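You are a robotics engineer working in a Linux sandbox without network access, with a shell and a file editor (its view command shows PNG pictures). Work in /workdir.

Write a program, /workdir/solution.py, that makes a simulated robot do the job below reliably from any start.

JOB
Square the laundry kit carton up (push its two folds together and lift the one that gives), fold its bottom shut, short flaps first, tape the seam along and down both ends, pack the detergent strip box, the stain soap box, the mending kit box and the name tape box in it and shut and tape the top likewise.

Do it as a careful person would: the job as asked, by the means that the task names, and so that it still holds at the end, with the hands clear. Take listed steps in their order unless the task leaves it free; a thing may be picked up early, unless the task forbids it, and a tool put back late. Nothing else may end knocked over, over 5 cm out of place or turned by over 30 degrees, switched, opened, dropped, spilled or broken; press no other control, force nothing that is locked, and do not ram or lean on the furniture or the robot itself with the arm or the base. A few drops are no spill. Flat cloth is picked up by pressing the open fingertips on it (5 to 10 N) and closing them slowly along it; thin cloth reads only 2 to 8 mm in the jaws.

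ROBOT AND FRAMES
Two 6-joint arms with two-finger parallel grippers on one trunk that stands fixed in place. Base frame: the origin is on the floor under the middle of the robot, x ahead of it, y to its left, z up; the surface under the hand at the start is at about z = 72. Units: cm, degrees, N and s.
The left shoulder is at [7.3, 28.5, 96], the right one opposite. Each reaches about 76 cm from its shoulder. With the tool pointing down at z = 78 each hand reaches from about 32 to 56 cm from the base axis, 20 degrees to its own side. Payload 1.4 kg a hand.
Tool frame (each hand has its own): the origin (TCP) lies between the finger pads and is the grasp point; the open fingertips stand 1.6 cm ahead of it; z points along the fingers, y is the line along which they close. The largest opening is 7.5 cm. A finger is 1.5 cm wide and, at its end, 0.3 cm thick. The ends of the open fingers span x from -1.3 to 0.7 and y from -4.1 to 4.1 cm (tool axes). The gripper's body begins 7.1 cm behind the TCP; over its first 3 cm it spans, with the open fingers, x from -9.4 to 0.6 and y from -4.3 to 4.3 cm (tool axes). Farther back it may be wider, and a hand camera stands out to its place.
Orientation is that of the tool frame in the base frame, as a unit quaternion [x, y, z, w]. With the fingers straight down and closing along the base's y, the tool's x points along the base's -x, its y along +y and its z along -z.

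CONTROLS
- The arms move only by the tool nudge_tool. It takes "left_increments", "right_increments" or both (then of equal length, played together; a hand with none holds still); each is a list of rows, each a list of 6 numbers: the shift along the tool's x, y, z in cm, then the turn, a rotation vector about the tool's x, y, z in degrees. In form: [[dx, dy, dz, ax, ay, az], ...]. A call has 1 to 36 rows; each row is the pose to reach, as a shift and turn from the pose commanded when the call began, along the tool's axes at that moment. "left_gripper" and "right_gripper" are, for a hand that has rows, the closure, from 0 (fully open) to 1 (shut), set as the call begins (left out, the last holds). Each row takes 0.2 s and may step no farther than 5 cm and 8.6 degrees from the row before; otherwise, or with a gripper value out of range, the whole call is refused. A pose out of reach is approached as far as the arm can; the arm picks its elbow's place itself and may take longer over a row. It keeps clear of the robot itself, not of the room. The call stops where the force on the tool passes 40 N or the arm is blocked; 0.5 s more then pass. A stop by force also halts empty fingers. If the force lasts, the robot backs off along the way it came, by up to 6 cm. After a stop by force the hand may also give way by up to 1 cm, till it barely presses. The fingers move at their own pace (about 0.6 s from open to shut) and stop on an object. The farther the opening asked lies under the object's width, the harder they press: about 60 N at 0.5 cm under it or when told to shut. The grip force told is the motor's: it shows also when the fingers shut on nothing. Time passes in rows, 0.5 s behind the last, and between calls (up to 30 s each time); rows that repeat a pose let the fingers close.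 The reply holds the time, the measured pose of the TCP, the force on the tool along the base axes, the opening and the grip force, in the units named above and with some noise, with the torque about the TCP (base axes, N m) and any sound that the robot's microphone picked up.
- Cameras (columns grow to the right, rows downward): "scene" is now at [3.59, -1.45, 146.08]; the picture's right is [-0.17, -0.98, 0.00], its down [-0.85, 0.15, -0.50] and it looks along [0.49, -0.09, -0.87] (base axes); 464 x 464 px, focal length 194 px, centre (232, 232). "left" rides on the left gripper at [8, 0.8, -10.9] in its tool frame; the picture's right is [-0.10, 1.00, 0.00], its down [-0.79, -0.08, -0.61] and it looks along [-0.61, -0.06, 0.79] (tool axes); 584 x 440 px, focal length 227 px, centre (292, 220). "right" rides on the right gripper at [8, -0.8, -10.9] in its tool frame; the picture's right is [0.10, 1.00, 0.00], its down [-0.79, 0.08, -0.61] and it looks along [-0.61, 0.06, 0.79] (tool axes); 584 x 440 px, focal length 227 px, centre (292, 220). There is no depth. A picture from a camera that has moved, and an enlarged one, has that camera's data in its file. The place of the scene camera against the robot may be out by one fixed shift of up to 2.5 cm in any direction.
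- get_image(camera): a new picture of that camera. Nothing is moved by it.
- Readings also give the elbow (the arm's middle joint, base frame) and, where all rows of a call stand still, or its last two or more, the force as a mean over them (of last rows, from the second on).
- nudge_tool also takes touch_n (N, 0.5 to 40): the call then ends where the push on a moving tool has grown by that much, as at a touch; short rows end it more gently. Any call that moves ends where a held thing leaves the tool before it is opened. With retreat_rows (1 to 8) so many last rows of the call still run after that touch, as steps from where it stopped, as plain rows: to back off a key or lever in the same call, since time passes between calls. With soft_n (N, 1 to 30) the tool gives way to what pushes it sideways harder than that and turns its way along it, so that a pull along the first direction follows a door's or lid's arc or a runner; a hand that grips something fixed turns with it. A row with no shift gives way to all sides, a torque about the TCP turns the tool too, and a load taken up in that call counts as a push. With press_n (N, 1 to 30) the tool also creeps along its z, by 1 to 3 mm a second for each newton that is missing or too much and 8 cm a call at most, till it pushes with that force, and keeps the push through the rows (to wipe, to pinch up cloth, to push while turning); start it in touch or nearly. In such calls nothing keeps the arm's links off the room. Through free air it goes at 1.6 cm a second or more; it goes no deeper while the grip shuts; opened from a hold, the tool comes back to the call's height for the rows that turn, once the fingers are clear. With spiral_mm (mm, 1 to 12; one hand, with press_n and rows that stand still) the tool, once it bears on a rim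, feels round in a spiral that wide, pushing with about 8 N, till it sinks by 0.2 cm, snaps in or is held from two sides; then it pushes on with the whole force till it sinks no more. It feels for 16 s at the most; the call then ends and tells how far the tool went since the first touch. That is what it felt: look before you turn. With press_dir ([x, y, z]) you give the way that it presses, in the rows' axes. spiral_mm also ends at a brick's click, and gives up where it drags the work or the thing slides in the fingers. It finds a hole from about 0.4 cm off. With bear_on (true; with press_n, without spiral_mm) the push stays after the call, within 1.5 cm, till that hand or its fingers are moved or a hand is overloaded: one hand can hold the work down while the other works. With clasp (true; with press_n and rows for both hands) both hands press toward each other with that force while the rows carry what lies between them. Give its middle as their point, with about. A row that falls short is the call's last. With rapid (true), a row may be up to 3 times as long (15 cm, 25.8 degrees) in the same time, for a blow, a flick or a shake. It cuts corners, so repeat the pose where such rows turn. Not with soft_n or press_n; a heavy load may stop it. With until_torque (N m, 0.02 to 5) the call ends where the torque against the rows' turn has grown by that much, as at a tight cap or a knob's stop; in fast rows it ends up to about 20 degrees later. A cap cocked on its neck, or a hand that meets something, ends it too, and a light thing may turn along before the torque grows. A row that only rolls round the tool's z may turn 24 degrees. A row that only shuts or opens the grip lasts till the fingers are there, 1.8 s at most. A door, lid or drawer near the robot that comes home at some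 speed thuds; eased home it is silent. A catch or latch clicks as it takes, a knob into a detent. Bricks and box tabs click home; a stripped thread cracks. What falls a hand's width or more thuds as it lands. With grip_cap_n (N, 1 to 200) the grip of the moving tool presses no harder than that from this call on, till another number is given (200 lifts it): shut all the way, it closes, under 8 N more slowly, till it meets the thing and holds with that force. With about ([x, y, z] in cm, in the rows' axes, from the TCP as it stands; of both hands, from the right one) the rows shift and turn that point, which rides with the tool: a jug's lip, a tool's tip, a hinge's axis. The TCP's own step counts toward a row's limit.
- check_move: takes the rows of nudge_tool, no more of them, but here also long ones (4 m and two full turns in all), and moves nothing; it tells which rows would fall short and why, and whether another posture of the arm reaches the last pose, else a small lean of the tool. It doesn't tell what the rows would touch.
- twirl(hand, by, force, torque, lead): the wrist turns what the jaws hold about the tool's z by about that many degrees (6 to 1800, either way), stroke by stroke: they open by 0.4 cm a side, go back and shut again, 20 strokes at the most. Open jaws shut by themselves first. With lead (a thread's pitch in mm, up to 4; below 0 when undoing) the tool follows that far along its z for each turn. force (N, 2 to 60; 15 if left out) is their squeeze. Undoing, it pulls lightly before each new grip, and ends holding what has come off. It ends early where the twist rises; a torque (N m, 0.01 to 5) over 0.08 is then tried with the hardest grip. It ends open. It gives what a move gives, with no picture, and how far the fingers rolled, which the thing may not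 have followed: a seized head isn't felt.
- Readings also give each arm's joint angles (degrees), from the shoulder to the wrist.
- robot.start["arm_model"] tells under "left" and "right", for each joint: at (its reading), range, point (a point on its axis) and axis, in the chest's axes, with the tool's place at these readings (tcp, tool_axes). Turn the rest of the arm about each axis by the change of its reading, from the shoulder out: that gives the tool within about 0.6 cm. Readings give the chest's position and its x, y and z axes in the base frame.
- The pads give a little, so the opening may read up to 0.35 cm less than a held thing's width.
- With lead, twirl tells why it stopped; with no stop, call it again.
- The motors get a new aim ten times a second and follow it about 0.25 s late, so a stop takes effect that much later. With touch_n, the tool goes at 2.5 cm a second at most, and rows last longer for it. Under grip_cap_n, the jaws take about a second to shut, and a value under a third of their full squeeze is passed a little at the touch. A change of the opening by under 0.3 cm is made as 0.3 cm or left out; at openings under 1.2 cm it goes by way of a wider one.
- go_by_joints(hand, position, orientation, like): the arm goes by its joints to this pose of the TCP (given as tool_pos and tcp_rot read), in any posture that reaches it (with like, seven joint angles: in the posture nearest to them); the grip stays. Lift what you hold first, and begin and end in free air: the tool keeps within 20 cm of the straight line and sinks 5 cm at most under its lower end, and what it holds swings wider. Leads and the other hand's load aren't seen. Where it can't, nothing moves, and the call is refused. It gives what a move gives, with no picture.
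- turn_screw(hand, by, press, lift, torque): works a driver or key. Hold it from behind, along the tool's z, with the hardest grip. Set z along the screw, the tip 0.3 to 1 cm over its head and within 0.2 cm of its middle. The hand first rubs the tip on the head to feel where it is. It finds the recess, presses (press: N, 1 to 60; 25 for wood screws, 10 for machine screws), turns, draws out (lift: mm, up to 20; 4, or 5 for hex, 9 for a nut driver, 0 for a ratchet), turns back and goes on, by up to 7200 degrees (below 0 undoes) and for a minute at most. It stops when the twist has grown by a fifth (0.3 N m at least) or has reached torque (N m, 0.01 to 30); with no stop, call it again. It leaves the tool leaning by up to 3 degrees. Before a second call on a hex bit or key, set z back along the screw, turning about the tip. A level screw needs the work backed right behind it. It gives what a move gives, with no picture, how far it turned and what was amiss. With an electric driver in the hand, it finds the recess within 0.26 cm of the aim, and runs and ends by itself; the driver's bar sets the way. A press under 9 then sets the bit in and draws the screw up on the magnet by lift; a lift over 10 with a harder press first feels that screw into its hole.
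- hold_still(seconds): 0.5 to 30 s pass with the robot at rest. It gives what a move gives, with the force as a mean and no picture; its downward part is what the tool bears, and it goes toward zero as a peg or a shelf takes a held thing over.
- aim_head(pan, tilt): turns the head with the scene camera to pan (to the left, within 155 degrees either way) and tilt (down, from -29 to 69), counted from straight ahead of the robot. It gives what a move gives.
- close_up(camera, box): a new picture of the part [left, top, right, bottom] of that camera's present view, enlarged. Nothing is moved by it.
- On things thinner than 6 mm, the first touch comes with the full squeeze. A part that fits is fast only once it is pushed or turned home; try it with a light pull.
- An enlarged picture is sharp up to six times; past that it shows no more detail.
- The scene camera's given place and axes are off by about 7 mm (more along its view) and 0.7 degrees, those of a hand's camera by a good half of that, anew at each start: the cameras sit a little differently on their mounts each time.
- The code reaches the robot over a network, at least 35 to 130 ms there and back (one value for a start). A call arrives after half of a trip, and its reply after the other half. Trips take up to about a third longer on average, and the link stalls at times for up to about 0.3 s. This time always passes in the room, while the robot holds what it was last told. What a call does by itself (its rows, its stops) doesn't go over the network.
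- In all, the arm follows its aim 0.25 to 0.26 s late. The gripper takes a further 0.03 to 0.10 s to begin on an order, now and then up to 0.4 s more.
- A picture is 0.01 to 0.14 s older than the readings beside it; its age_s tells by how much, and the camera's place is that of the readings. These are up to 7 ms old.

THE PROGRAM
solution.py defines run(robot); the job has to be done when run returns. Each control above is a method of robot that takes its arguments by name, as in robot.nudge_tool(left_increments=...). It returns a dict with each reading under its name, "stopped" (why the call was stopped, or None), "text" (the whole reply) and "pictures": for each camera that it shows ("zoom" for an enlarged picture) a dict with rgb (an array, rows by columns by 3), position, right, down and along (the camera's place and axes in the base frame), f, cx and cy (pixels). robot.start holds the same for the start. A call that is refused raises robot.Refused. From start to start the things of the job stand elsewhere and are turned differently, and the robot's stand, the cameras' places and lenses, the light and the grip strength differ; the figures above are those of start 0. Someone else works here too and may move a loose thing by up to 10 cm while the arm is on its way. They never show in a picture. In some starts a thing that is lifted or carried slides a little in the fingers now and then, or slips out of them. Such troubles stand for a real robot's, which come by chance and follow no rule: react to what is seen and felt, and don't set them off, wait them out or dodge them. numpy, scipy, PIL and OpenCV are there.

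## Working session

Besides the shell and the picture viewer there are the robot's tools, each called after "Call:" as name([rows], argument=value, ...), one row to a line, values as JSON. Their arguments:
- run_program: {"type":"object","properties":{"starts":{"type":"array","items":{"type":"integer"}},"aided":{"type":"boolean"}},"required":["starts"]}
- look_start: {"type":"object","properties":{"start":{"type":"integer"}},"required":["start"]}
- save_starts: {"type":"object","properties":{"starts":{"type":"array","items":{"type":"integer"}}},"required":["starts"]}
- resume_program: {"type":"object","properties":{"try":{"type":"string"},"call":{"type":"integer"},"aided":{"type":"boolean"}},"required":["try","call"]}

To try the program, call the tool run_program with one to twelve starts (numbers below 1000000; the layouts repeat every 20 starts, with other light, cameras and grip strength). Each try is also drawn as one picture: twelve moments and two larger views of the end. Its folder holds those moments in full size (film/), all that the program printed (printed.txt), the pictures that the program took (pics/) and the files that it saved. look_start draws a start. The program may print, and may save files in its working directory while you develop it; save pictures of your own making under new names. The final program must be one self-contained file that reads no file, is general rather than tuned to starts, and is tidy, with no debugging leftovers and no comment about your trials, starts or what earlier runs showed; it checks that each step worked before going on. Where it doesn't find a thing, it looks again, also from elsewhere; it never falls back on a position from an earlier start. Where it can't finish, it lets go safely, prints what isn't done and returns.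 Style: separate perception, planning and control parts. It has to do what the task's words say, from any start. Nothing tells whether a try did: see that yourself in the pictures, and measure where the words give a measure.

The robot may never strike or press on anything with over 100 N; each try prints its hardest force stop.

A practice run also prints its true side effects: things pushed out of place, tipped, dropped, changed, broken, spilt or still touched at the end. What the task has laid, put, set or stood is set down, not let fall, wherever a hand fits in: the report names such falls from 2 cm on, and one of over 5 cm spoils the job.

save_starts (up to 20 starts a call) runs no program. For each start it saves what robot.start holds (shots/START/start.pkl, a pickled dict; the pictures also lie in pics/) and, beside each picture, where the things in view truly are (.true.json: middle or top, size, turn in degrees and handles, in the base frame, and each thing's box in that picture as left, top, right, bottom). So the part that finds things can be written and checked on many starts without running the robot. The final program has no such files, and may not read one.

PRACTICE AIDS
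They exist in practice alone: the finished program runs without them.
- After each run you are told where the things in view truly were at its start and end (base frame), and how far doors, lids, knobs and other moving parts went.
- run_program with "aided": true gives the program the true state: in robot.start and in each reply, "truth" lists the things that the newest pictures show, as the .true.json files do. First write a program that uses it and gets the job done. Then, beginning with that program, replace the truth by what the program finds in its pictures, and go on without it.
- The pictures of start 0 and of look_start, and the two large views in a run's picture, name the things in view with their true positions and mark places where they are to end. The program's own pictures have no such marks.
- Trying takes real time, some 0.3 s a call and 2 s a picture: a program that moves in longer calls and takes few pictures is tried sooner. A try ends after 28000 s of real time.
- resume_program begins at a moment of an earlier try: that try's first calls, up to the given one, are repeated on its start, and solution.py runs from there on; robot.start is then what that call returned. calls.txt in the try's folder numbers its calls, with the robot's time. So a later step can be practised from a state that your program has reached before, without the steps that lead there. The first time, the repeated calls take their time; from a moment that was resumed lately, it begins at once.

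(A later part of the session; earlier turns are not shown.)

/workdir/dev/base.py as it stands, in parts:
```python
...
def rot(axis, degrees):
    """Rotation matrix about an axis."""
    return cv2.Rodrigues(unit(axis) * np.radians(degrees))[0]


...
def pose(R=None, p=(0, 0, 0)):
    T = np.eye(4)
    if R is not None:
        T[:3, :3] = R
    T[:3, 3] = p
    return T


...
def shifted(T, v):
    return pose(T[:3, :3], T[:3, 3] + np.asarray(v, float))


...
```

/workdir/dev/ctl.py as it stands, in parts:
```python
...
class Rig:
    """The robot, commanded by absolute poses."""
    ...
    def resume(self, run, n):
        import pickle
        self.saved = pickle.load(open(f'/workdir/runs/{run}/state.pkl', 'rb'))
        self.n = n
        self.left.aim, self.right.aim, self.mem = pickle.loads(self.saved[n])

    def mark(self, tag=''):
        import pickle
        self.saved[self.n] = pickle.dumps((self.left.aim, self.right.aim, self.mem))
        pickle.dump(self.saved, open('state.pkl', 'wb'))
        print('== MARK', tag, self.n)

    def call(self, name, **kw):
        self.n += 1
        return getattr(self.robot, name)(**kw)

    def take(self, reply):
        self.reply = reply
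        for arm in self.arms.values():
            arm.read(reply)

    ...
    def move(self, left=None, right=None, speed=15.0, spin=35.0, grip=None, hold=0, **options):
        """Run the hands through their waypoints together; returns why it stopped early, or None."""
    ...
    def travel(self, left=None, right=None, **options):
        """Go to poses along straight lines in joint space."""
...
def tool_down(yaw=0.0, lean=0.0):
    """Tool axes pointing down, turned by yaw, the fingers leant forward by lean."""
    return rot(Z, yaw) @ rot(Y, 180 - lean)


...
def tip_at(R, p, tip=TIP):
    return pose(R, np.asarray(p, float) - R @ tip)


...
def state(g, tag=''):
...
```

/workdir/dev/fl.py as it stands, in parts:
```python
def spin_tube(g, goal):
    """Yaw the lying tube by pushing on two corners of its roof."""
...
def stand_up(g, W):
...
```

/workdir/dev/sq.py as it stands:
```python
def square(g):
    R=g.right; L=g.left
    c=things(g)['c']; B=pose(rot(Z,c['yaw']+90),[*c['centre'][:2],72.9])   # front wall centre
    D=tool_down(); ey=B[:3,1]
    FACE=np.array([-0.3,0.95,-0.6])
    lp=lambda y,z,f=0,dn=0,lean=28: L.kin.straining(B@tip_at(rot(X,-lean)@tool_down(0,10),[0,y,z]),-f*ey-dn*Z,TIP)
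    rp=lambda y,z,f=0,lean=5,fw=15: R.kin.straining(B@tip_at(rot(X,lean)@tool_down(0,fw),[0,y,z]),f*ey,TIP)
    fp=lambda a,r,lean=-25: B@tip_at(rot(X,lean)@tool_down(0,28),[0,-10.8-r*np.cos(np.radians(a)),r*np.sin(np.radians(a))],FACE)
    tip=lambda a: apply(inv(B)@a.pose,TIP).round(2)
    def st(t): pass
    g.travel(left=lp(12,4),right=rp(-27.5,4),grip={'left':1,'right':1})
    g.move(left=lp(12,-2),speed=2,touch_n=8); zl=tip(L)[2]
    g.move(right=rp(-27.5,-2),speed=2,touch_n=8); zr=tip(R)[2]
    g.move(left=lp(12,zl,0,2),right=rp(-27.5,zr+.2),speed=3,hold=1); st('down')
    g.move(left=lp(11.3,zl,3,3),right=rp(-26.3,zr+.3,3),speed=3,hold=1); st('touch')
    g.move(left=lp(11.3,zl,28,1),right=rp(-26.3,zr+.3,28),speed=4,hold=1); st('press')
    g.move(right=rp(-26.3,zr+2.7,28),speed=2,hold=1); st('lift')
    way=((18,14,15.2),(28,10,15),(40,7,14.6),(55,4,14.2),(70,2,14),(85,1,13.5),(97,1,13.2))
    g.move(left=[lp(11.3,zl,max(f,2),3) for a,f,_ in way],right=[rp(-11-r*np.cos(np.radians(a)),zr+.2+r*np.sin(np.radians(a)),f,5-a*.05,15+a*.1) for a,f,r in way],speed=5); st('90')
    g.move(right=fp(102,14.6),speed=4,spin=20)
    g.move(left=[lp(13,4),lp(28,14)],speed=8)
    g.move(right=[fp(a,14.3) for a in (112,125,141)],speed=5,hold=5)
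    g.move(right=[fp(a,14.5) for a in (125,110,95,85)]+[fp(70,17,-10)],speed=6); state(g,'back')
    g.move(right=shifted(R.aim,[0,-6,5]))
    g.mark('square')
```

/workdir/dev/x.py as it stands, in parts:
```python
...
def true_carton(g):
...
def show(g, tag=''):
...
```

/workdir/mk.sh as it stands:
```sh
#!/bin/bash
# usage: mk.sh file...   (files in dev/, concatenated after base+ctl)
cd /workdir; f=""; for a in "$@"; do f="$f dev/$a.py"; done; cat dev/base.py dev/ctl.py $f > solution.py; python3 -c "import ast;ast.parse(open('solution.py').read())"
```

```bash
cd /workdir; sed -i "s/speed=5,hold=5)/speed=5,hold=1); g.call('hold_still',seconds=HOLD_S)/" dev/sq.py; cat > dev/e17.py <<'E'
HOLD_S=20
def run(robot):
    g=Rig(robot); R=g.right; L=g.left; g.VERBOSE=False
    square(g)
    for i in range(2):
        g.take(g.call('hold_still',seconds=15)); state(g)
    spin_tube(g,95)
E
./mk.sh plan x sq fl e17
```

```text
(no output)
```

Call:
run_program(starts=[18], aided=true)

```text
start 18: the program ran to its end; ended at 100 s after 20 calls; force stops 1, the hardest at 40 N; side effects: none; picture: runs/040_start18/film.png
truly, at the start (base frame, cm): laundry kit carton middle [39.0, 2.3, 73.1], turned -91.0 degrees; detergent strip box middle [47.8, 25.2, 74.3], turned 122.0 degrees; laundry kit carton inside top [34.5, 2.4, 80.7], turned -91.0 degrees; stain soap box middle [35.4, 24.9, 74.4], turned 117.0 degrees; mending kit box middle [35.3, 35.8, 74.0], turned 173.0 degrees; name tape box middle [27.8, 27.0, 74.1], turned -94.0 degrees; laundry kit carton left bottom flap middle [30.5, 5.9, 73.7], turned to 0.0 degrees (shut 90.0, open 0.0); laundry kit carton front bottom flap middle [30.1, 2.4, 73.1], turned to 0.0 degrees (shut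 90.0, open 0.0); laundry kit carton left wall middle [39.0, 5.8, 73.7], turned to 2.0 degrees (shut 90.0, open 0.0); laundry kit carton back bottom flap middle [29.9, -12.6, 74.0], turned to 0.0 degrees (shut 90.0, open 0.0); black work board middle [39.8, -6.2, 72.4], turned -91.0 degrees; laundry kit carton back wall middle [38.7, -12.7, 74.0], turned to 178.0 degrees (shut 90.0, open 0.0); laundry kit carton left top flap middle [47.5, 5.7, 73.7], turned to 0.0 degrees (shut 90.0, open 0.0); laundry kit carton front top flap middle [47.8, 2.2, 73.1], turned to 0.0 degrees (shut 90.0, open 0.0); laundry kit carton back top flap middle [47.6, -12.8, 74.0], turned to 0.0 degrees (shut 90.0, open 0.0)
truly, at the end (base frame, cm): laundry kit carton middle [38.8, 4.2, 73.1], turned 3.0 degrees; detergent strip box middle [47.8, 25.2, 74.3], turned 122.0 degrees; laundry kit carton inside top [39.0, -0.2, 80.7], turned 3.0 degrees; stain soap box middle [35.3, 25.0, 74.4], turned 117.0 degrees; mending kit box middle [35.3, 35.8, 74.0], turned 173.0 degrees; name tape box middle [27.8, 26.9, 74.1], turned -94.0 degrees; laundry kit carton back top flap middle [38.7, 13.1, 88.3], turned to 1.6 degrees (shut 90.0, open 0.0); laundry kit carton back bottom flap middle [39.6, -4.6, 88.3], turned to 1.6 degrees (shut 90.0, open 0.0); laundry kit carton left top flap middle [27.4, 12.1, 80.8], turned to 1.4 degrees (shut 90.0, open 0.0); laundry kit carton right bottom flap middle [50.6, -3.7, 80.7], turned to 0.0 degrees (shut 90.0, open 0.0); laundry kit carton back wall middle [39.1, 4.3, 88.4], turned to 91.5 degrees (shut 90.0, open 0.0); laundry kit carton left wall middle [27.8, 3.7, 80.8], turned to 88.5 degrees (shut 90.0, open 0.0); laundry kit carton right wall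 middle [50.1, 4.8, 80.8], turned to 88.5 degrees (shut 90.0, open 0.0); laundry kit carton front top flap middle [38.3, 13.1, 73.1], turned to 0.8 degrees (shut 90.0, open 0.0); black work board middle [39.8, -6.2, 72.4], turned -91.0 degrees; laundry kit carton front bottom flap middle [39.2, -4.6, 73.1], turned to 0.1 degrees (shut 90.0, open 0.0)
truly, parts that move: laundry kit carton left bottom flap turns from 90 (shut) to 0 (open) degrees: 0 at the start, 0 to 0 on the way, -0 at the end; laundry kit carton front bottom flap turns from 90 (shut) to 0 (open) degrees: 0 at the start, 0 to 0.1 on the way, 0.1 at the end; laundry kit carton left wall turns from 90 (shut) to 0 (open) degrees: 2 at the start, 2 to 135 on the way, 88.5 at the end; laundry kit carton back bottom flap turns from 90 (shut) to 0 (open) degrees: 0 at the start, 0 to 1.6 on the way, 1.6 at the end; laundry kit carton back wall turns from 90 (shut) to 0 (open) degrees: 178 at the start, 45 to 178 on the way, 91.5 at the end; laundry kit carton left top flap turns from 90 (shut) to 0 (open) degrees: 0 at the start, 0 to 1.4 on the way, 1.4 at the end; laundry kit carton front top flap turns from 90 (shut) to 0 (open) degrees: 0 at the start, 0 to 0.8 on the way, 0.8 at the end; laundry kit carton back top flap turns from 90 (shut) to 0 (open) degrees: 0 at the start, 0 to 1.8 on the way, 1.6 at the end
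#8 t=18.8 L p=[38.4, 14.2, 74.2] e=[0.0, 0.0, 0.0] r=[0.0, 0.0, 0.0] F=[0.0, 2.6, 3.4] w=0.0 R p=[37.3, -22.7, 81.3] e=[0.0, 0.0, 0.0] r=[0.0, 0.0, 0.0] F=[-0.6, -2.3, 1.7] w=0.0 | stops so far: 1, the hardest at 40 N | STOP stopped in row 9 (left hand): the force on the tool passed its limit at 40 N (the readings are from after the stop); the commanded pose is now the measured one
>> back C[39.1, 3.6, 73.1] yaw-91.0 tilt0 Ft=1 Lw=93
== MARK square 14
>>  C[39.1, 3.6, 73.1] yaw-91.0 tilt0 Ft=1 Lw=93
>>  C[39.1, 3.6, 73.1] yaw-91.0 tilt0 Ft=1 Lw=93
>> touch C[38.7  3.9 80.8] ex[ 1.    0.02 -0.  ] ey[-0.02  1.   -0.01] Lw=91 FL [ 2.5 -0.8  0.4] FR [-0.5 -0.9 -0.3]
>> spun C[38.9  4.2 80.7] ex[-0.05  1.   -0.  ] ey[-1.   -0.05  0.02] Bb=2 Bt=2 Lw=88 FL [0.6 0.4 0.5] FR [-1.7 -1.6  0. ]
== MARK spun 20
```

```bash
cd /workdir; cat > dev/e17.py <<'E'
def run(robot):
    g=Rig(robot); R=g.right; L=g.left; g.VERBOSE=False
    g.resume('040_start18',20)
    stand_up(g,pose(rot(Z,105),[41,-2,72.9]))
E
./mk.sh plan x fl e17
```

```text
(no output)
```

Call:
resume_program(try="040_start18", call=20, aided=true)

```text
start 18: the program ran to its end; ended at 117 s after 8 calls; force stops 1, the hardest at 40 N; side effects: none; picture: runs/041_start18/film.png
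truly, at the start (base frame, cm): laundry kit carton middle [39.0, 2.3, 73.1], turned -91.0 degrees; detergent strip box middle [47.8, 25.2, 74.3], turned 122.0 degrees; laundry kit carton inside top [34.5, 2.4, 80.7], turned -91.0 degrees; stain soap box middle [35.4, 24.9, 74.4], turned 117.0 degrees; mending kit box middle [35.3, 35.8, 74.0], turned 173.0 degrees; name tape box middle [27.8, 27.0, 74.1], turned -94.0 degrees; laundry kit carton left bottom flap middle [30.5, 5.9, 73.7], turned to 0.0 degrees (shut 90.0, open 0.0); laundry kit carton front bottom flap middle [30.1, 2.4, 73.1], turned to 0.0 degrees (shut 90.0, open 0.0); laundry kit carton left wall middle [39.0, 5.8, 73.7], turned to 2.0 degrees (shut 90.0, open 0.0); laundry kit carton back bottom flap middle [29.9, -12.6, 74.0], turned to 0.0 degrees (shut 90.0, open 0.0); black work board middle [39.8, -6.2, 72.4], turned -91.0 degrees; laundry kit carton back wall middle [38.7, -12.7, 74.0], turned to 178.0 degrees (shut 90.0, open 0.0); laundry kit carton left top flap middle [47.5, 5.7, 73.7], turned to 0.0 degrees (shut 90.0, open 0.0); laundry kit carton front top flap middle [47.8, 2.2, 73.1], turned to 0.0 degrees (shut 90.0, open 0.0); laundry kit carton back top flap middle [47.6, -12.8, 74.0], turned to 0.0 degrees (shut 90.0, open 0.0)
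truly, at the end (base frame, cm): laundry kit carton middle [42.6, -7.1, 85.5], turned 14.0 degrees; detergent strip box middle [47.8, 25.2, 74.3], turned 122.0 degrees; laundry kit carton inside top [40.8, 0.4, 90.0], turned 14.0 degrees; stain soap box middle [35.3, 25.0, 74.4], turned 117.0 degrees; mending kit box middle [35.3, 35.8, 74.0], turned 173.0 degrees; name tape box middle [27.8, 26.9, 74.1], turned -94.0 degrees; laundry kit carton back bottom flap middle [39.5, 8.0, 94.4], turned to 0.6 degrees (shut 90.0, open 0.0); laundry kit carton right bottom flap middle [51.9, 3.2, 94.0], turned to -0.0 degrees (shut 90.0, open 0.0); laundry kit carton front bottom flap middle [42.6, -7.1, 94.4], turned to 0.1 degrees (shut 90.0, open 0.0); laundry kit carton left bottom flap middle [30.2, -2.2, 94.0], turned to 0.0 degrees (shut 90.0, open 0.0); laundry kit carton back wall middle [39.5, 8.0, 85.5], turned to 92.6 degrees (shut 90.0, open 0.0); laundry kit carton right wall middle [51.9, 3.2, 85.5], turned to 87.4 degrees (shut 90.0, open 0.0); laundry kit carton left wall middle [30.2, -2.2, 85.5], turned to 87.4 degrees (shut 90.0, open 0.0); laundry kit carton back top flap middle [39.6, 7.9, 76.7], turned to 1.5 degrees (shut 90.0, open 0.0); laundry kit carton right top flap middle [51.9, 3.2, 77.1], turned to -0.0 degrees (shut 90.0, open 0.0); laundry kit carton left top flap middle [30.3, -2.2, 77.1], turned to 1.4 degrees (shut 90.0, open 0.0)
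truly, parts that move: laundry kit carton left bottom flap turns from 90 (shut) to 0 (open) degrees: 0 at the start, 0 to 0 on the way, 0 at the end; laundry kit carton front bottom flap turns from 90 (shut) to 0 (open) degrees: 0 at the start, 0 to 0.1 on the way, 0.1 at the end; laundry kit carton left wall turns from 90 (shut) to 0 (open) degrees: 2 at the start, 2 to 135 on the way, 87.4 at the end; laundry kit carton back bottom flap turns from 90 (shut) to 0 (open) degrees: 0 at the start, -9.4 to 1.6 on the way, 0.6 at the end; laundry kit carton back wall turns from 90 (shut) to 0 (open) degrees: 178 at the start, 45 to 178 on the way, 92.6 at the end; laundry kit carton left top flap turns from 90 (shut) to 0 (open) degrees: 0 at the start, 0 to 1.4 on the way, 1.4 at the end; laundry kit carton front top flap turns from 90 (shut) to 0 (open) degrees: 0 at the start, 0 to 4.7 on the way, 1.5 at the end; laundry kit carton back top flap turns from 90 (shut) to 0 (open) degrees: 0 at the start, 0 to 1.8 on the way, 1.5 at the end
>> pinched 0.27 C[39.   4.9 81.7] ex[-0.06  0.99 -0.12] ey[-1.   -0.06  0.  ] Bb=-9 Ft=5 Lw=88 FL [-0.6 -0.9 -0.6] FR [-0.2 -1.3  0.2]
>> 50 C[40.1  3.  89.2] ex[-0.08  0.66 -0.75] ey[-0.99 -0.13 -0.01] Lw=88 FL [ 0.5 -1.4 -0.4] FR [-1.2 -0.6 -1.4]
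>> 90 C[41.2 -0.2 86.9] ex[-0.    0.08 -1.  ] ey[-0.97 -0.23 -0.02] Lw=88 FL [ 0.9 -0.7 -0.1] FR [-1.2 -2.1 -1.5]
>> down C[41.  -0.3 86.1] ex[ 0.    0.05 -1.  ] ey[-0.97 -0.22 -0.02] Ft=2 Lw=88 FL [-0.6 -0.6  0.2] FR [-0.3  0.9 -0.3]
>> stood C[41.1  0.4 85.5] ex[-0.  0. -1.] ey[-0.98 -0.22  0.  ] Lw=87 FL [-0.6 -0.3 -0.2] FR [-0.4 -2.2 -1.5]
== MARK stood 28
```

```bash
cd /workdir; cat >> dev/fl.py <<'E'

def standing(g):
    C=true_carton(g); a=C[:3,1]*np.sign(C[0,1])
    return pose(rot(Z,math.degrees(math.atan2(a[1],a[0]))),[*C[:2,3],72.9]), C[2,3]+5.05-72.9

def fold_short(g,S,H,hold=8):
    R=g.right; L=g.left
    def tip(k,phi,r,up=0):
        lean=np.interp(phi,[0,90,140],[42,27,24]); s,c=math.sin(math.radians(phi)),math.cos(math.radians(phi))
        Rm=tool_down(-72 if k>0 else 72,lean)
        return S@tip_at(Rm,[k*(11.15-r*s+.7*c),0,H-.4+r*c+.5*s+up])
    g.travel(left=tip(1,-22,6,5),right=tip(-1,-22,6,5),grip={'left':1,'right':1})
    P=[(-22,6),(0,5.5),(20,5.5),(45,5.5),(70,5.5),(90,5.5)]
    g.move(left=[tip(1,*p) for p in P[:4]],right=[tip(-1,*p) for p in P[:4]],speed=5); show(g,'45')
    g.move(left=[tip(1,*p) for p in P[4:]],right=[tip(-1,*p) for p in P[4:]],speed=5); show(g,'90')
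    P=[(110,5.5),(125,5.8),(140,6)]
    g.move(left=[tip(1,*p) for p in P],right=[tip(-1,*p) for p in P],speed=4); show(g,'140')
    g.take(g.call('hold_still',seconds=hold))
    P=[(115,5.8),(90,5.5),(80,5.5,5),(80,5.5,10)]
    g.move(left=[tip(1,*p) for p in P],right=[tip(-1,*p) for p in P],speed=8); show(g,'off')
    g.mark('short')

def fold_long(g,S,H,hold=8):
    R=g.right; L=g.left
    def tip(k,phi,r,up=0):
        s,c=math.sin(math.radians(phi)),math.cos(math.radians(phi))
        return S@tip_at(tool_down(-k*65,45),[0,k*(7.67-r*s+.8*c),H+r*c+.7*s+up])
    g.move(left=[tip(1,-25,6,7),tip(1,-25,6)],right=[tip(-1,-25,6,7),tip(-1,-25,6)])
    for P in ([(0,5.5),(20,5.5),(45,5.3)],[(70,5),(88,5)],[(100,5)],[(112,5)]):
        g.move(left=[tip(1,*p) for p in P],right=[tip(-1,*p) for p in P],speed=4,touch_n=25); show(g,str(P[-1]))
        if R.force[2]>15: break
    g.take(g.call('hold_still',seconds=hold)); show(g,'held')
    P=[(80,5),(50,5.5),(30,6,3)]
    g.move(left=[tip(1,*p) for p in P],right=[tip(-1,*p) for p in P],speed=6); show(g,'off')
    g.mark('long')
E
cat > dev/e17.py <<'E'
def run(robot):
    g=Rig(robot); R=g.right; L=g.left; g.VERBOSE=False
    g.resume('041_start18',28)
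    S,H=standing(g); print(H)
    g.move(right=shifted(R.aim,[-3,-14,2]))
    fold_short(g,S,H)
    S,_=standing(g)
    fold_long(g,S,H)
    g.take(g.call('hold_still',seconds=20)); show(g,'later')
E
./mk.sh plan x fl e17
```

```text
(no output)
```

Call:
resume_program(try="041_start18", call=28, aided=true)

```text
start 18: the program ran to its end; ended at 184 s after 15 calls; force stops 0; side effects: none; picture: runs/042_start18/film.png
truly, at the start (base frame, cm): laundry kit carton middle [39.0, 2.3, 73.1], turned -91.0 degrees; detergent strip box middle [47.8, 25.2, 74.3], turned 122.0 degrees; laundry kit carton inside top [34.5, 2.4, 80.7], turned -91.0 degrees; stain soap box middle [35.4, 24.9, 74.4], turned 117.0 degrees; mending kit box middle [35.3, 35.8, 74.0], turned 173.0 degrees; name tape box middle [27.8, 27.0, 74.1], turned -94.0 degrees; laundry kit carton left bottom flap middle [30.5, 5.9, 73.7], turned to 0.0 degrees (shut 90.0, open 0.0); laundry kit carton front bottom flap middle [30.1, 2.4, 73.1], turned to 0.0 degrees (shut 90.0, open 0.0); laundry kit carton left wall middle [39.0, 5.8, 73.7], turned to 2.0 degrees (shut 90.0, open 0.0); laundry kit carton back bottom flap middle [29.9, -12.6, 74.0], turned to 0.0 degrees (shut 90.0, open 0.0); black work board middle [39.8, -6.2, 72.4], turned -91.0 degrees; laundry kit carton back wall middle [38.7, -12.7, 74.0], turned to 178.0 degrees (shut 90.0, open 0.0); laundry kit carton left top flap middle [47.5, 5.7, 73.7], turned to 0.0 degrees (shut 90.0, open 0.0); laundry kit carton front top flap middle [47.8, 2.2, 73.1], turned to 0.0 degrees (shut 90.0, open 0.0); laundry kit carton back top flap middle [47.6, -12.8, 74.0], turned to 0.0 degrees (shut 90.0, open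 0.0)
truly, at the end (base frame, cm): laundry kit carton middle [43.8, -7.2, 85.5], turned 17.0 degrees; detergent strip box middle [47.8, 25.2, 74.3], turned 122.0 degrees; laundry kit carton inside top [41.5, 0.1, 90.0], turned 17.0 degrees; stain soap box middle [35.3, 25.0, 74.4], turned 117.0 degrees; mending kit box middle [35.3, 35.8, 74.0], turned 173.0 degrees; name tape box middle [27.8, 27.0, 74.1], turned -94.0 degrees; laundry kit carton front bottom flap middle [43.8, -7.1, 94.4], turned to 1.4 degrees (shut 90.0, open 0.0); laundry kit carton back bottom flap middle [39.6, 7.5, 94.4], turned to 1.5 degrees (shut 90.0, open 0.0); laundry kit carton back wall middle [39.5, 7.6, 85.5], turned to 91.1 degrees (shut 90.0, open 0.0); laundry kit carton right bottom flap middle [48.8, 2.4, 91.0], turned to 78.0 degrees (shut 90.0, open 0.0); laundry kit carton left bottom flap middle [34.4, -2.1, 91.5], turned to 70.1 degrees (shut 90.0, open 0.0); laundry kit carton right wall middle [52.4, 3.5, 85.5], turned to 88.9 degrees (shut 90.0, open 0.0); laundry kit carton left wall middle [31.0, -3.1, 85.5], turned to 88.9 degrees (shut 90.0, open 0.0); laundry kit carton front top flap middle [43.8, -7.2, 76.7], turned to 0.1 degrees (shut 90.0, open 0.0); laundry kit carton back top flap middle [39.6, 7.5, 76.7], turned to 1.5 degrees (shut 90.0, open 0.0); laundry kit carton right top flap middle [52.4, 3.5, 77.1], turned to -0.0 degrees (shut 90.0, open 0.0)
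truly, parts that move: laundry kit carton left bottom flap turns from 90 (shut) to 0 (open) degrees: 0 at the start, 0 to 117.7 on the way, 70.1 at the end; laundry kit carton front bottom flap turns from 90 (shut) to 0 (open) degrees: 0 at the start, -0.3 to 8.9 on the way, 1.4 at the end; laundry kit carton left wall turns from 90 (shut) to 0 (open) degrees: 2 at the start, 2 to 90.2 on the way, 88.9 at the end; laundry kit carton back bottom flap turns from 90 (shut) to 0 (open) degrees: 0 at the start, -9.4 to 8.9 on the way, 1.5 at the end; laundry kit carton back wall turns from 90 (shut) to 0 (open) degrees: 178 at the start, 89.8 to 178 on the way, 91.1 at the end; laundry kit carton left top flap turns from 90 (shut) to 0 (open) degrees: 0 at the start, 0 to 1.4 on the way, 1.4 at the end; laundry kit carton front top flap turns from 90 (shut) to 0 (open) degrees: 0 at the start, 0 to 1.5 on the way, 0.1 at the end; laundry kit carton back top flap turns from 90 (shut) to 0 (open) degrees: 0 at the start, 0 to 1.6 on the way, 1.5 at the end
17.681124797537677
>> 45 C[41.1  0.2 85.5] ex[ 0.  0. -1.] ey[-0.98 -0.22 -0.  ] Lb=23 Lw=88 Rb=28 Rw=88 FL [2.9 2.2 1.6] FR [-5.3 -1.2  4.4]
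>> 90 C[41.1  0.2 85.5] ex[ 0.  0. -1.] ey[-0.98 -0.22 -0.  ] Lb=84 Lw=88 Rb=73 Rw=88 FL [2.3 0.7 4.7] FR [-4.2 -1.8  4.2]
>> 140 C[41.1  0.2 85.5] ex[ 0.  0. -1.] ey[-0.98 -0.22 -0.  ] Lb=118 Lw=88 Rb=130 Rw=88 FL [-3.1  0.5 10.3] FR [ 0.8  0.9 16.8]
>> off C[41.1  0.3 85.5] ex[ 0.  0. -1.] ey[-0.98 -0.22 -0.  ] Lb=70 Lw=88 Rb=78 Rw=88 FL [-2.2  0.9 -1.5] FR [-1.4 -0.8 -1. ]
== MARK short 35
>> (45, 5.3) C[41.3  0.3 85.5] ex[-0. -0. -1.] ey[-0.97 -0.23  0.  ] Bb=7 Fb=9 Lb=70 Lw=90 Rb=78 Rw=90 FL [-2.  12.5  4.3] FR [  0.9 -12.5   4.9]
>> (88, 5) C[41.4  0.3 85.5] ex[-0. -0. -1.] ey[-0.97 -0.23  0.  ] Bb=8 Fb=8 Lb=70 Lw=90 Rb=78 Rw=90 FL [-2.3  3.9  1.5] FR [ 0.6 -4.3  1.9]
>> (100, 5) C[41.6  0.1 85.5] ex[ 0.  0. -1.] ey[-0.97 -0.25 -0.  ] Bb=9 Fb=6 Lb=70 Lw=89 Rb=78 Rw=89 FL [-2.2  2.6  3.4] FR [ 1.  -3.7 -0.4]
>> (112, 5) C[42.  -0.2 85.5] ex[ 0.  0. -1.] ey[-0.96 -0.27 -0.  ] Bb=8 Fb=7 Lb=71 Lw=90 Rb=78 Rw=90 FL [-2.1  2.6  2.3] FR [-1.9 -2.8  1.9]
>> held C[42.  -0.2 85.5] ex[ 0.  0. -1.] ey[-0.96 -0.27 -0.  ] Bb=8 Fb=7 Lb=71 Lw=90 Rb=78 Rw=90 FL [-1.8  3.   1.9] FR [-0.2 -3.7  0.6]
>> off C[41.7  0.2 85.5] ex[ 0.  0. -1.] ey[-0.96 -0.29 -0.  ] Lb=70 Lw=89 Rb=78 Rw=89 FL [ 1.3  0.4 -0.5] FR [-0.5  0.  -1.2]
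== MARK long 42
>> later C[41.7  0.2 85.5] ex[ 0.  0. -1.] ey[-0.96 -0.29 -0.  ] Lb=70 Lw=89 Rb=78 Rw=89 FL [ 1.1 -0.6 -0.2] FR [ 0.5 -0.1 -0.2]
```

```bash
cd /workdir; cat >> dev/fl.py <<'E'

def crease_short(g,S,H,hold=20):
    park={1:S@pose(tool_down(-50,35),[0,20,30]),-1:S@pose(tool_down(40,35),[-3,-20,30])}
    for k,side in ((-1,'right'),(1,'left')):
        def tip(phi,r,up=0):
            s,c=math.sin(math.radians(phi)),math.cos(math.radians(phi))
            return S@tip_at(tool_down(-12*k,24 if k>0 else 16),[k*(11.15-r*s+.7*c),0,H-.4+r*c+.5*s+up])
        if k<0: g.move(left=park[1],right=tip(70,5.5,5))
        else: g.move(left=tip(70,5.5,5))
        for P in ([(70,5.5),(90,5.5),(110,5.5)],[(125,5.8)],[(138,6)],[(150,6)]):
            stop=g.move(**{side:[tip(*p) for p in P]},speed=4,touch_n=12); show(g,str(P[-1]))
            if stop: break
        g.take(g.call('hold_still',seconds=hold))
        g.move(**{side:[tip(115,5.8),tip(90,5.5),tip(80,5.5,5),tip(80,5.5,9),park[k]]},speed=10); show(g,'off')
    g.mark('creased')
E
cat > dev/e17.py <<'E'
def run(robot):
    g=Rig(robot); R=g.right; L=g.left; g.VERBOSE=False
    g.resume('042_start18',35)
    S,H=standing(g)
    crease_short(g,S,H)
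    S,_=standing(g)
    fold_long(g,S,H,20)
E
./mk.sh plan x fl e17
```

```text
(no output)
```

Call:
resume_program(try="042_start18", call=35, aided=true)

```text
start 18: the program ran to its end; ended at 246 s after 21 calls; force stops 0; side effects: none; picture: runs/043_start18/film.png
truly, at the start (base frame, cm): laundry kit carton middle [39.0, 2.3, 73.1], turned -91.0 degrees; detergent strip box middle [47.8, 25.2, 74.3], turned 122.0 degrees; laundry kit carton inside top [34.5, 2.4, 80.7], turned -91.0 degrees; stain soap box middle [35.4, 24.9, 74.4], turned 117.0 degrees; mending kit box middle [35.3, 35.8, 74.0], turned 173.0 degrees; name tape box middle [27.8, 27.0, 74.1], turned -94.0 degrees; laundry kit carton left bottom flap middle [30.5, 5.9, 73.7], turned to 0.0 degrees (shut 90.0, open 0.0); laundry kit carton front bottom flap middle [30.1, 2.4, 73.1], turned to 0.0 degrees (shut 90.0, open 0.0); laundry kit carton left wall middle [39.0, 5.8, 73.7], turned to 2.0 degrees (shut 90.0, open 0.0); laundry kit carton back bottom flap middle [29.9, -12.6, 74.0], turned to 0.0 degrees (shut 90.0, open 0.0); black work board middle [39.8, -6.2, 72.4], turned -91.0 degrees; laundry kit carton back wall middle [38.7, -12.7, 74.0], turned to 178.0 degrees (shut 90.0, open 0.0); laundry kit carton left top flap middle [47.5, 5.7, 73.7], turned to 0.0 degrees (shut 90.0, open 0.0); laundry kit carton front top flap middle [47.8, 2.2, 73.1], turned to 0.0 degrees (shut 90.0, open 0.0); laundry kit carton back top flap middle [47.6, -12.8, 74.0], turned to 0.0 degrees (shut 90.0, open 0.0)
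truly, at the end (base frame, cm): laundry kit carton middle [39.6, -8.0, 85.5], turned -5.0 degrees; detergent strip box middle [47.8, 25.2, 74.3], turned 122.0 degrees; laundry kit carton inside top [40.3, -0.3, 90.0], turned -5.0 degrees; stain soap box middle [35.4, 25.0, 74.4], turned 117.0 degrees; mending kit box middle [35.4, 35.8, 74.0], turned 173.0 degrees; name tape box middle [27.8, 27.0, 74.1], turned -94.0 degrees; laundry kit carton back bottom flap middle [41.2, 7.2, 94.4], turned to 1.4 degrees (shut 90.0, open 0.0); laundry kit carton front bottom flap middle [39.7, -7.9, 94.4], turned to 1.5 degrees (shut 90.0, open 0.0); laundry kit carton back wall middle [41.2, 7.3, 85.5], turned to 91.2 degrees (shut 90.0, open 0.0); laundry kit carton right bottom flap middle [47.8, -0.8, 89.9], turned to 94.5 degrees (shut 90.0, open 0.0); laundry kit carton left bottom flap middle [32.9, 0.2, 91.1], turned to 76.2 degrees (shut 90.0, open 0.0); laundry kit carton left wall middle [29.3, 0.6, 85.5], turned to 88.8 degrees (shut 90.0, open 0.0); laundry kit carton back top flap middle [41.2, 7.2, 76.7], turned to 1.3 degrees (shut 90.0, open 0.0); laundry kit carton front top flap middle [39.6, -7.9, 76.7], turned to 1.0 degrees (shut 90.0, open 0.0); laundry kit carton left top flap middle [29.3, 0.6, 77.1], turned to 1.2 degrees (shut 90.0, open 0.0); black work board middle [39.9, -6.2, 72.4], turned -91.0 degrees
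truly, parts that move: laundry kit carton left bottom flap turns from 90 (shut) to 0 (open) degrees: 0 at the start, 0 to 128.6 on the way, 76.2 at the end; laundry kit carton front bottom flap turns from 90 (shut) to 0 (open) degrees: 0 at the start, -0.3 to 13.8 on the way, 1.5 at the end; laundry kit carton left wall turns from 90 (shut) to 0 (open) degrees: 2 at the start, 2 to 90.1 on the way, 88.8 at the end; laundry kit carton back bottom flap turns from 90 (shut) to 0 (open) degrees: 0 at the start, 0 to 13.2 on the way, 1.4 at the end; laundry kit carton back wall turns from 90 (shut) to 0 (open) degrees: 178 at the start, 89.9 to 178 on the way, 91.2 at the end; laundry kit carton left top flap turns from 90 (shut) to 0 (open) degrees: 0 at the start, 0 to 1.4 on the way, 1.2 at the end; laundry kit carton front top flap turns from 90 (shut) to 0 (open) degrees: 0 at the start, 0 to 2.3 on the way, 1 at the end; laundry kit carton back top flap turns from 90 (shut) to 0 (open) degrees: 0 at the start, 0 to 2 on the way, 1.3 at the end
>> (110, 5.5) C[41.1  0.3 85.5] ex[-0. -0. -1.] ey[-0.98 -0.21  0.  ] Lb=103 Lw=88 Rb=78 Rw=88 FL [0.2 0.7 0.3] FR [-1.8 -0.7  3.1]
>> (125, 5.8) C[41.1  0.3 85.5] ex[-0. -0. -1.] ey[-0.98 -0.21  0.  ] Lb=116 Lw=88 Rb=78 Rw=88 FL [ 0.3 -0.7  0.3] FR [1.7 0.4 2.8]
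>> (138, 6) C[40.9  0.2 85.7] ex[ 0.02  0.   -1.  ] ey[-0.98 -0.21 -0.02] Lb=127 Lw=88 Rb=78 Rw=88 FL [1.4 0.6 0.4] FR [1.5 0.  2.6]
>> (150, 6) C[38.5 -0.2 87.3] ex[ 0.18  0.04 -0.98] ey[-0.96 -0.21 -0.19] Lb=129 Lw=88 Rb=78 Rw=88 FL [ 0.3 -0.2  0.4] FR [2.1 1.9 1.5]
>> off C[37.7 -1.  85.5] ex[ 0.  0. -1.] ey[-1.   -0.04 -0.  ] Bt=2 Lb=76 Lw=88 Rb=78 Rw=88 FL [1.3 0.3 0. ] FR [-1.4 -0.1 -0.9]
>> (110, 5.5) C[37.9 -1.  85.7] ex[-0.02  0.   -1.  ] ey[-1.   -0.04  0.02] Ft=2 Lb=76 Lw=88 Rb=118 Rw=88 FL [-0.3 -0.1  6.9] FR [-0.3 -1.1  0.4]
>> (125, 5.8) C[38.9 -1.1 86.4] ex[-0.09  0.   -1.  ] ey[-1.   -0.04  0.09] Ft=2 Lb=76 Lw=88 Rb=138 Rw=88 FL [-2.5  1.8  4.8] FR [-0.6 -0.2 -0.9]
>> (138, 6) C[39.6 -1.1 86.9] ex[-0.14 -0.   -0.99] ey[-0.99 -0.04  0.14] Ft=2 Lb=78 Lw=88 Rb=146 Rw=88 FL [-2.5  0.1  3.4] FR [-1.1 -0.8 -0.4]
>> (150, 6) C[39.9 -0.9 87.1] ex[-0.16 -0.   -0.99] ey[-0.99 -0.04  0.16] Ft=2 Lb=90 Rb=155 Rw=88 FL [-3.4  0.6  3.1] FR [-1.9 -0.4  0.4]
!! limit left None
>> off C[40.  -0.2 85.5] ex[ 0. -0. -1.] ey[-1.    0.09 -0.  ] Lb=76 Lw=87 Rb=102 Rw=87 FL [ 1.5 -0.6  1.3] FR [-0.5  0.3 -0.8]
== MARK creased 49
>> (45, 5.3) C[40.3 -0.1 85.5] ex[-0. -0. -1.] ey[-1.    0.07  0.  ] Bb=12 Fb=13 Lb=77 Lw=90 Rb=95 Rw=90 FL [ 1.5 10.8  3.3] FR [ -1.8 -11.3   5.3]
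>> (88, 5) C[40.3  0.  85.5] ex[-0. -0. -1.] ey[-1.    0.07  0.  ] Bb=11 Bt=2 Fb=12 Lb=77 Lw=90 Rb=95 Rw=90 FL [-0.4  5.3  2.5] FR [ 0.  -4.1  3.3]
>> (100, 5) C[40.4  0.  85.6] ex[-0.01  0.   -1.  ] ey[-1.    0.07  0.01] Bb=11 Bt=2 Fb=12 Lb=77 Lw=90 Rb=95 Rw=90 FL [-2.3  4.5  3.3] FR [-2.4 -4.8  2.5]
>> (112, 5) C[40.9 -0.  85.9] ex[-0.03  0.   -1.  ] ey[-1.    0.07  0.03] Bb=12 Bt=2 Fb=13 Lb=77 Lw=90 Rb=94 Rw=90 FL [-3.5  5.7  6.3] FR [-4.3 -7.   6.3]
>> held C[41.  -0.1 85.7] ex[-0.02  0.   -1.  ] ey[-1.    0.07  0.02] Bb=13 Bt=2 Fb=14 Lb=78 Lw=90 Rb=94 Rw=90 FL [-1.2  4.   4.1] FR [-1.3 -4.2  4.9]
>> off C[40.4 -0.3 85.5] ex[ 0.  0. -1.] ey[-1.    0.09 -0.  ] Lb=76 Lw=89 Rb=94 Rw=89 FL [ 0.   0.1 -1.1] FR [-0.5 -0.5 -0.2]
== MARK long 56
```

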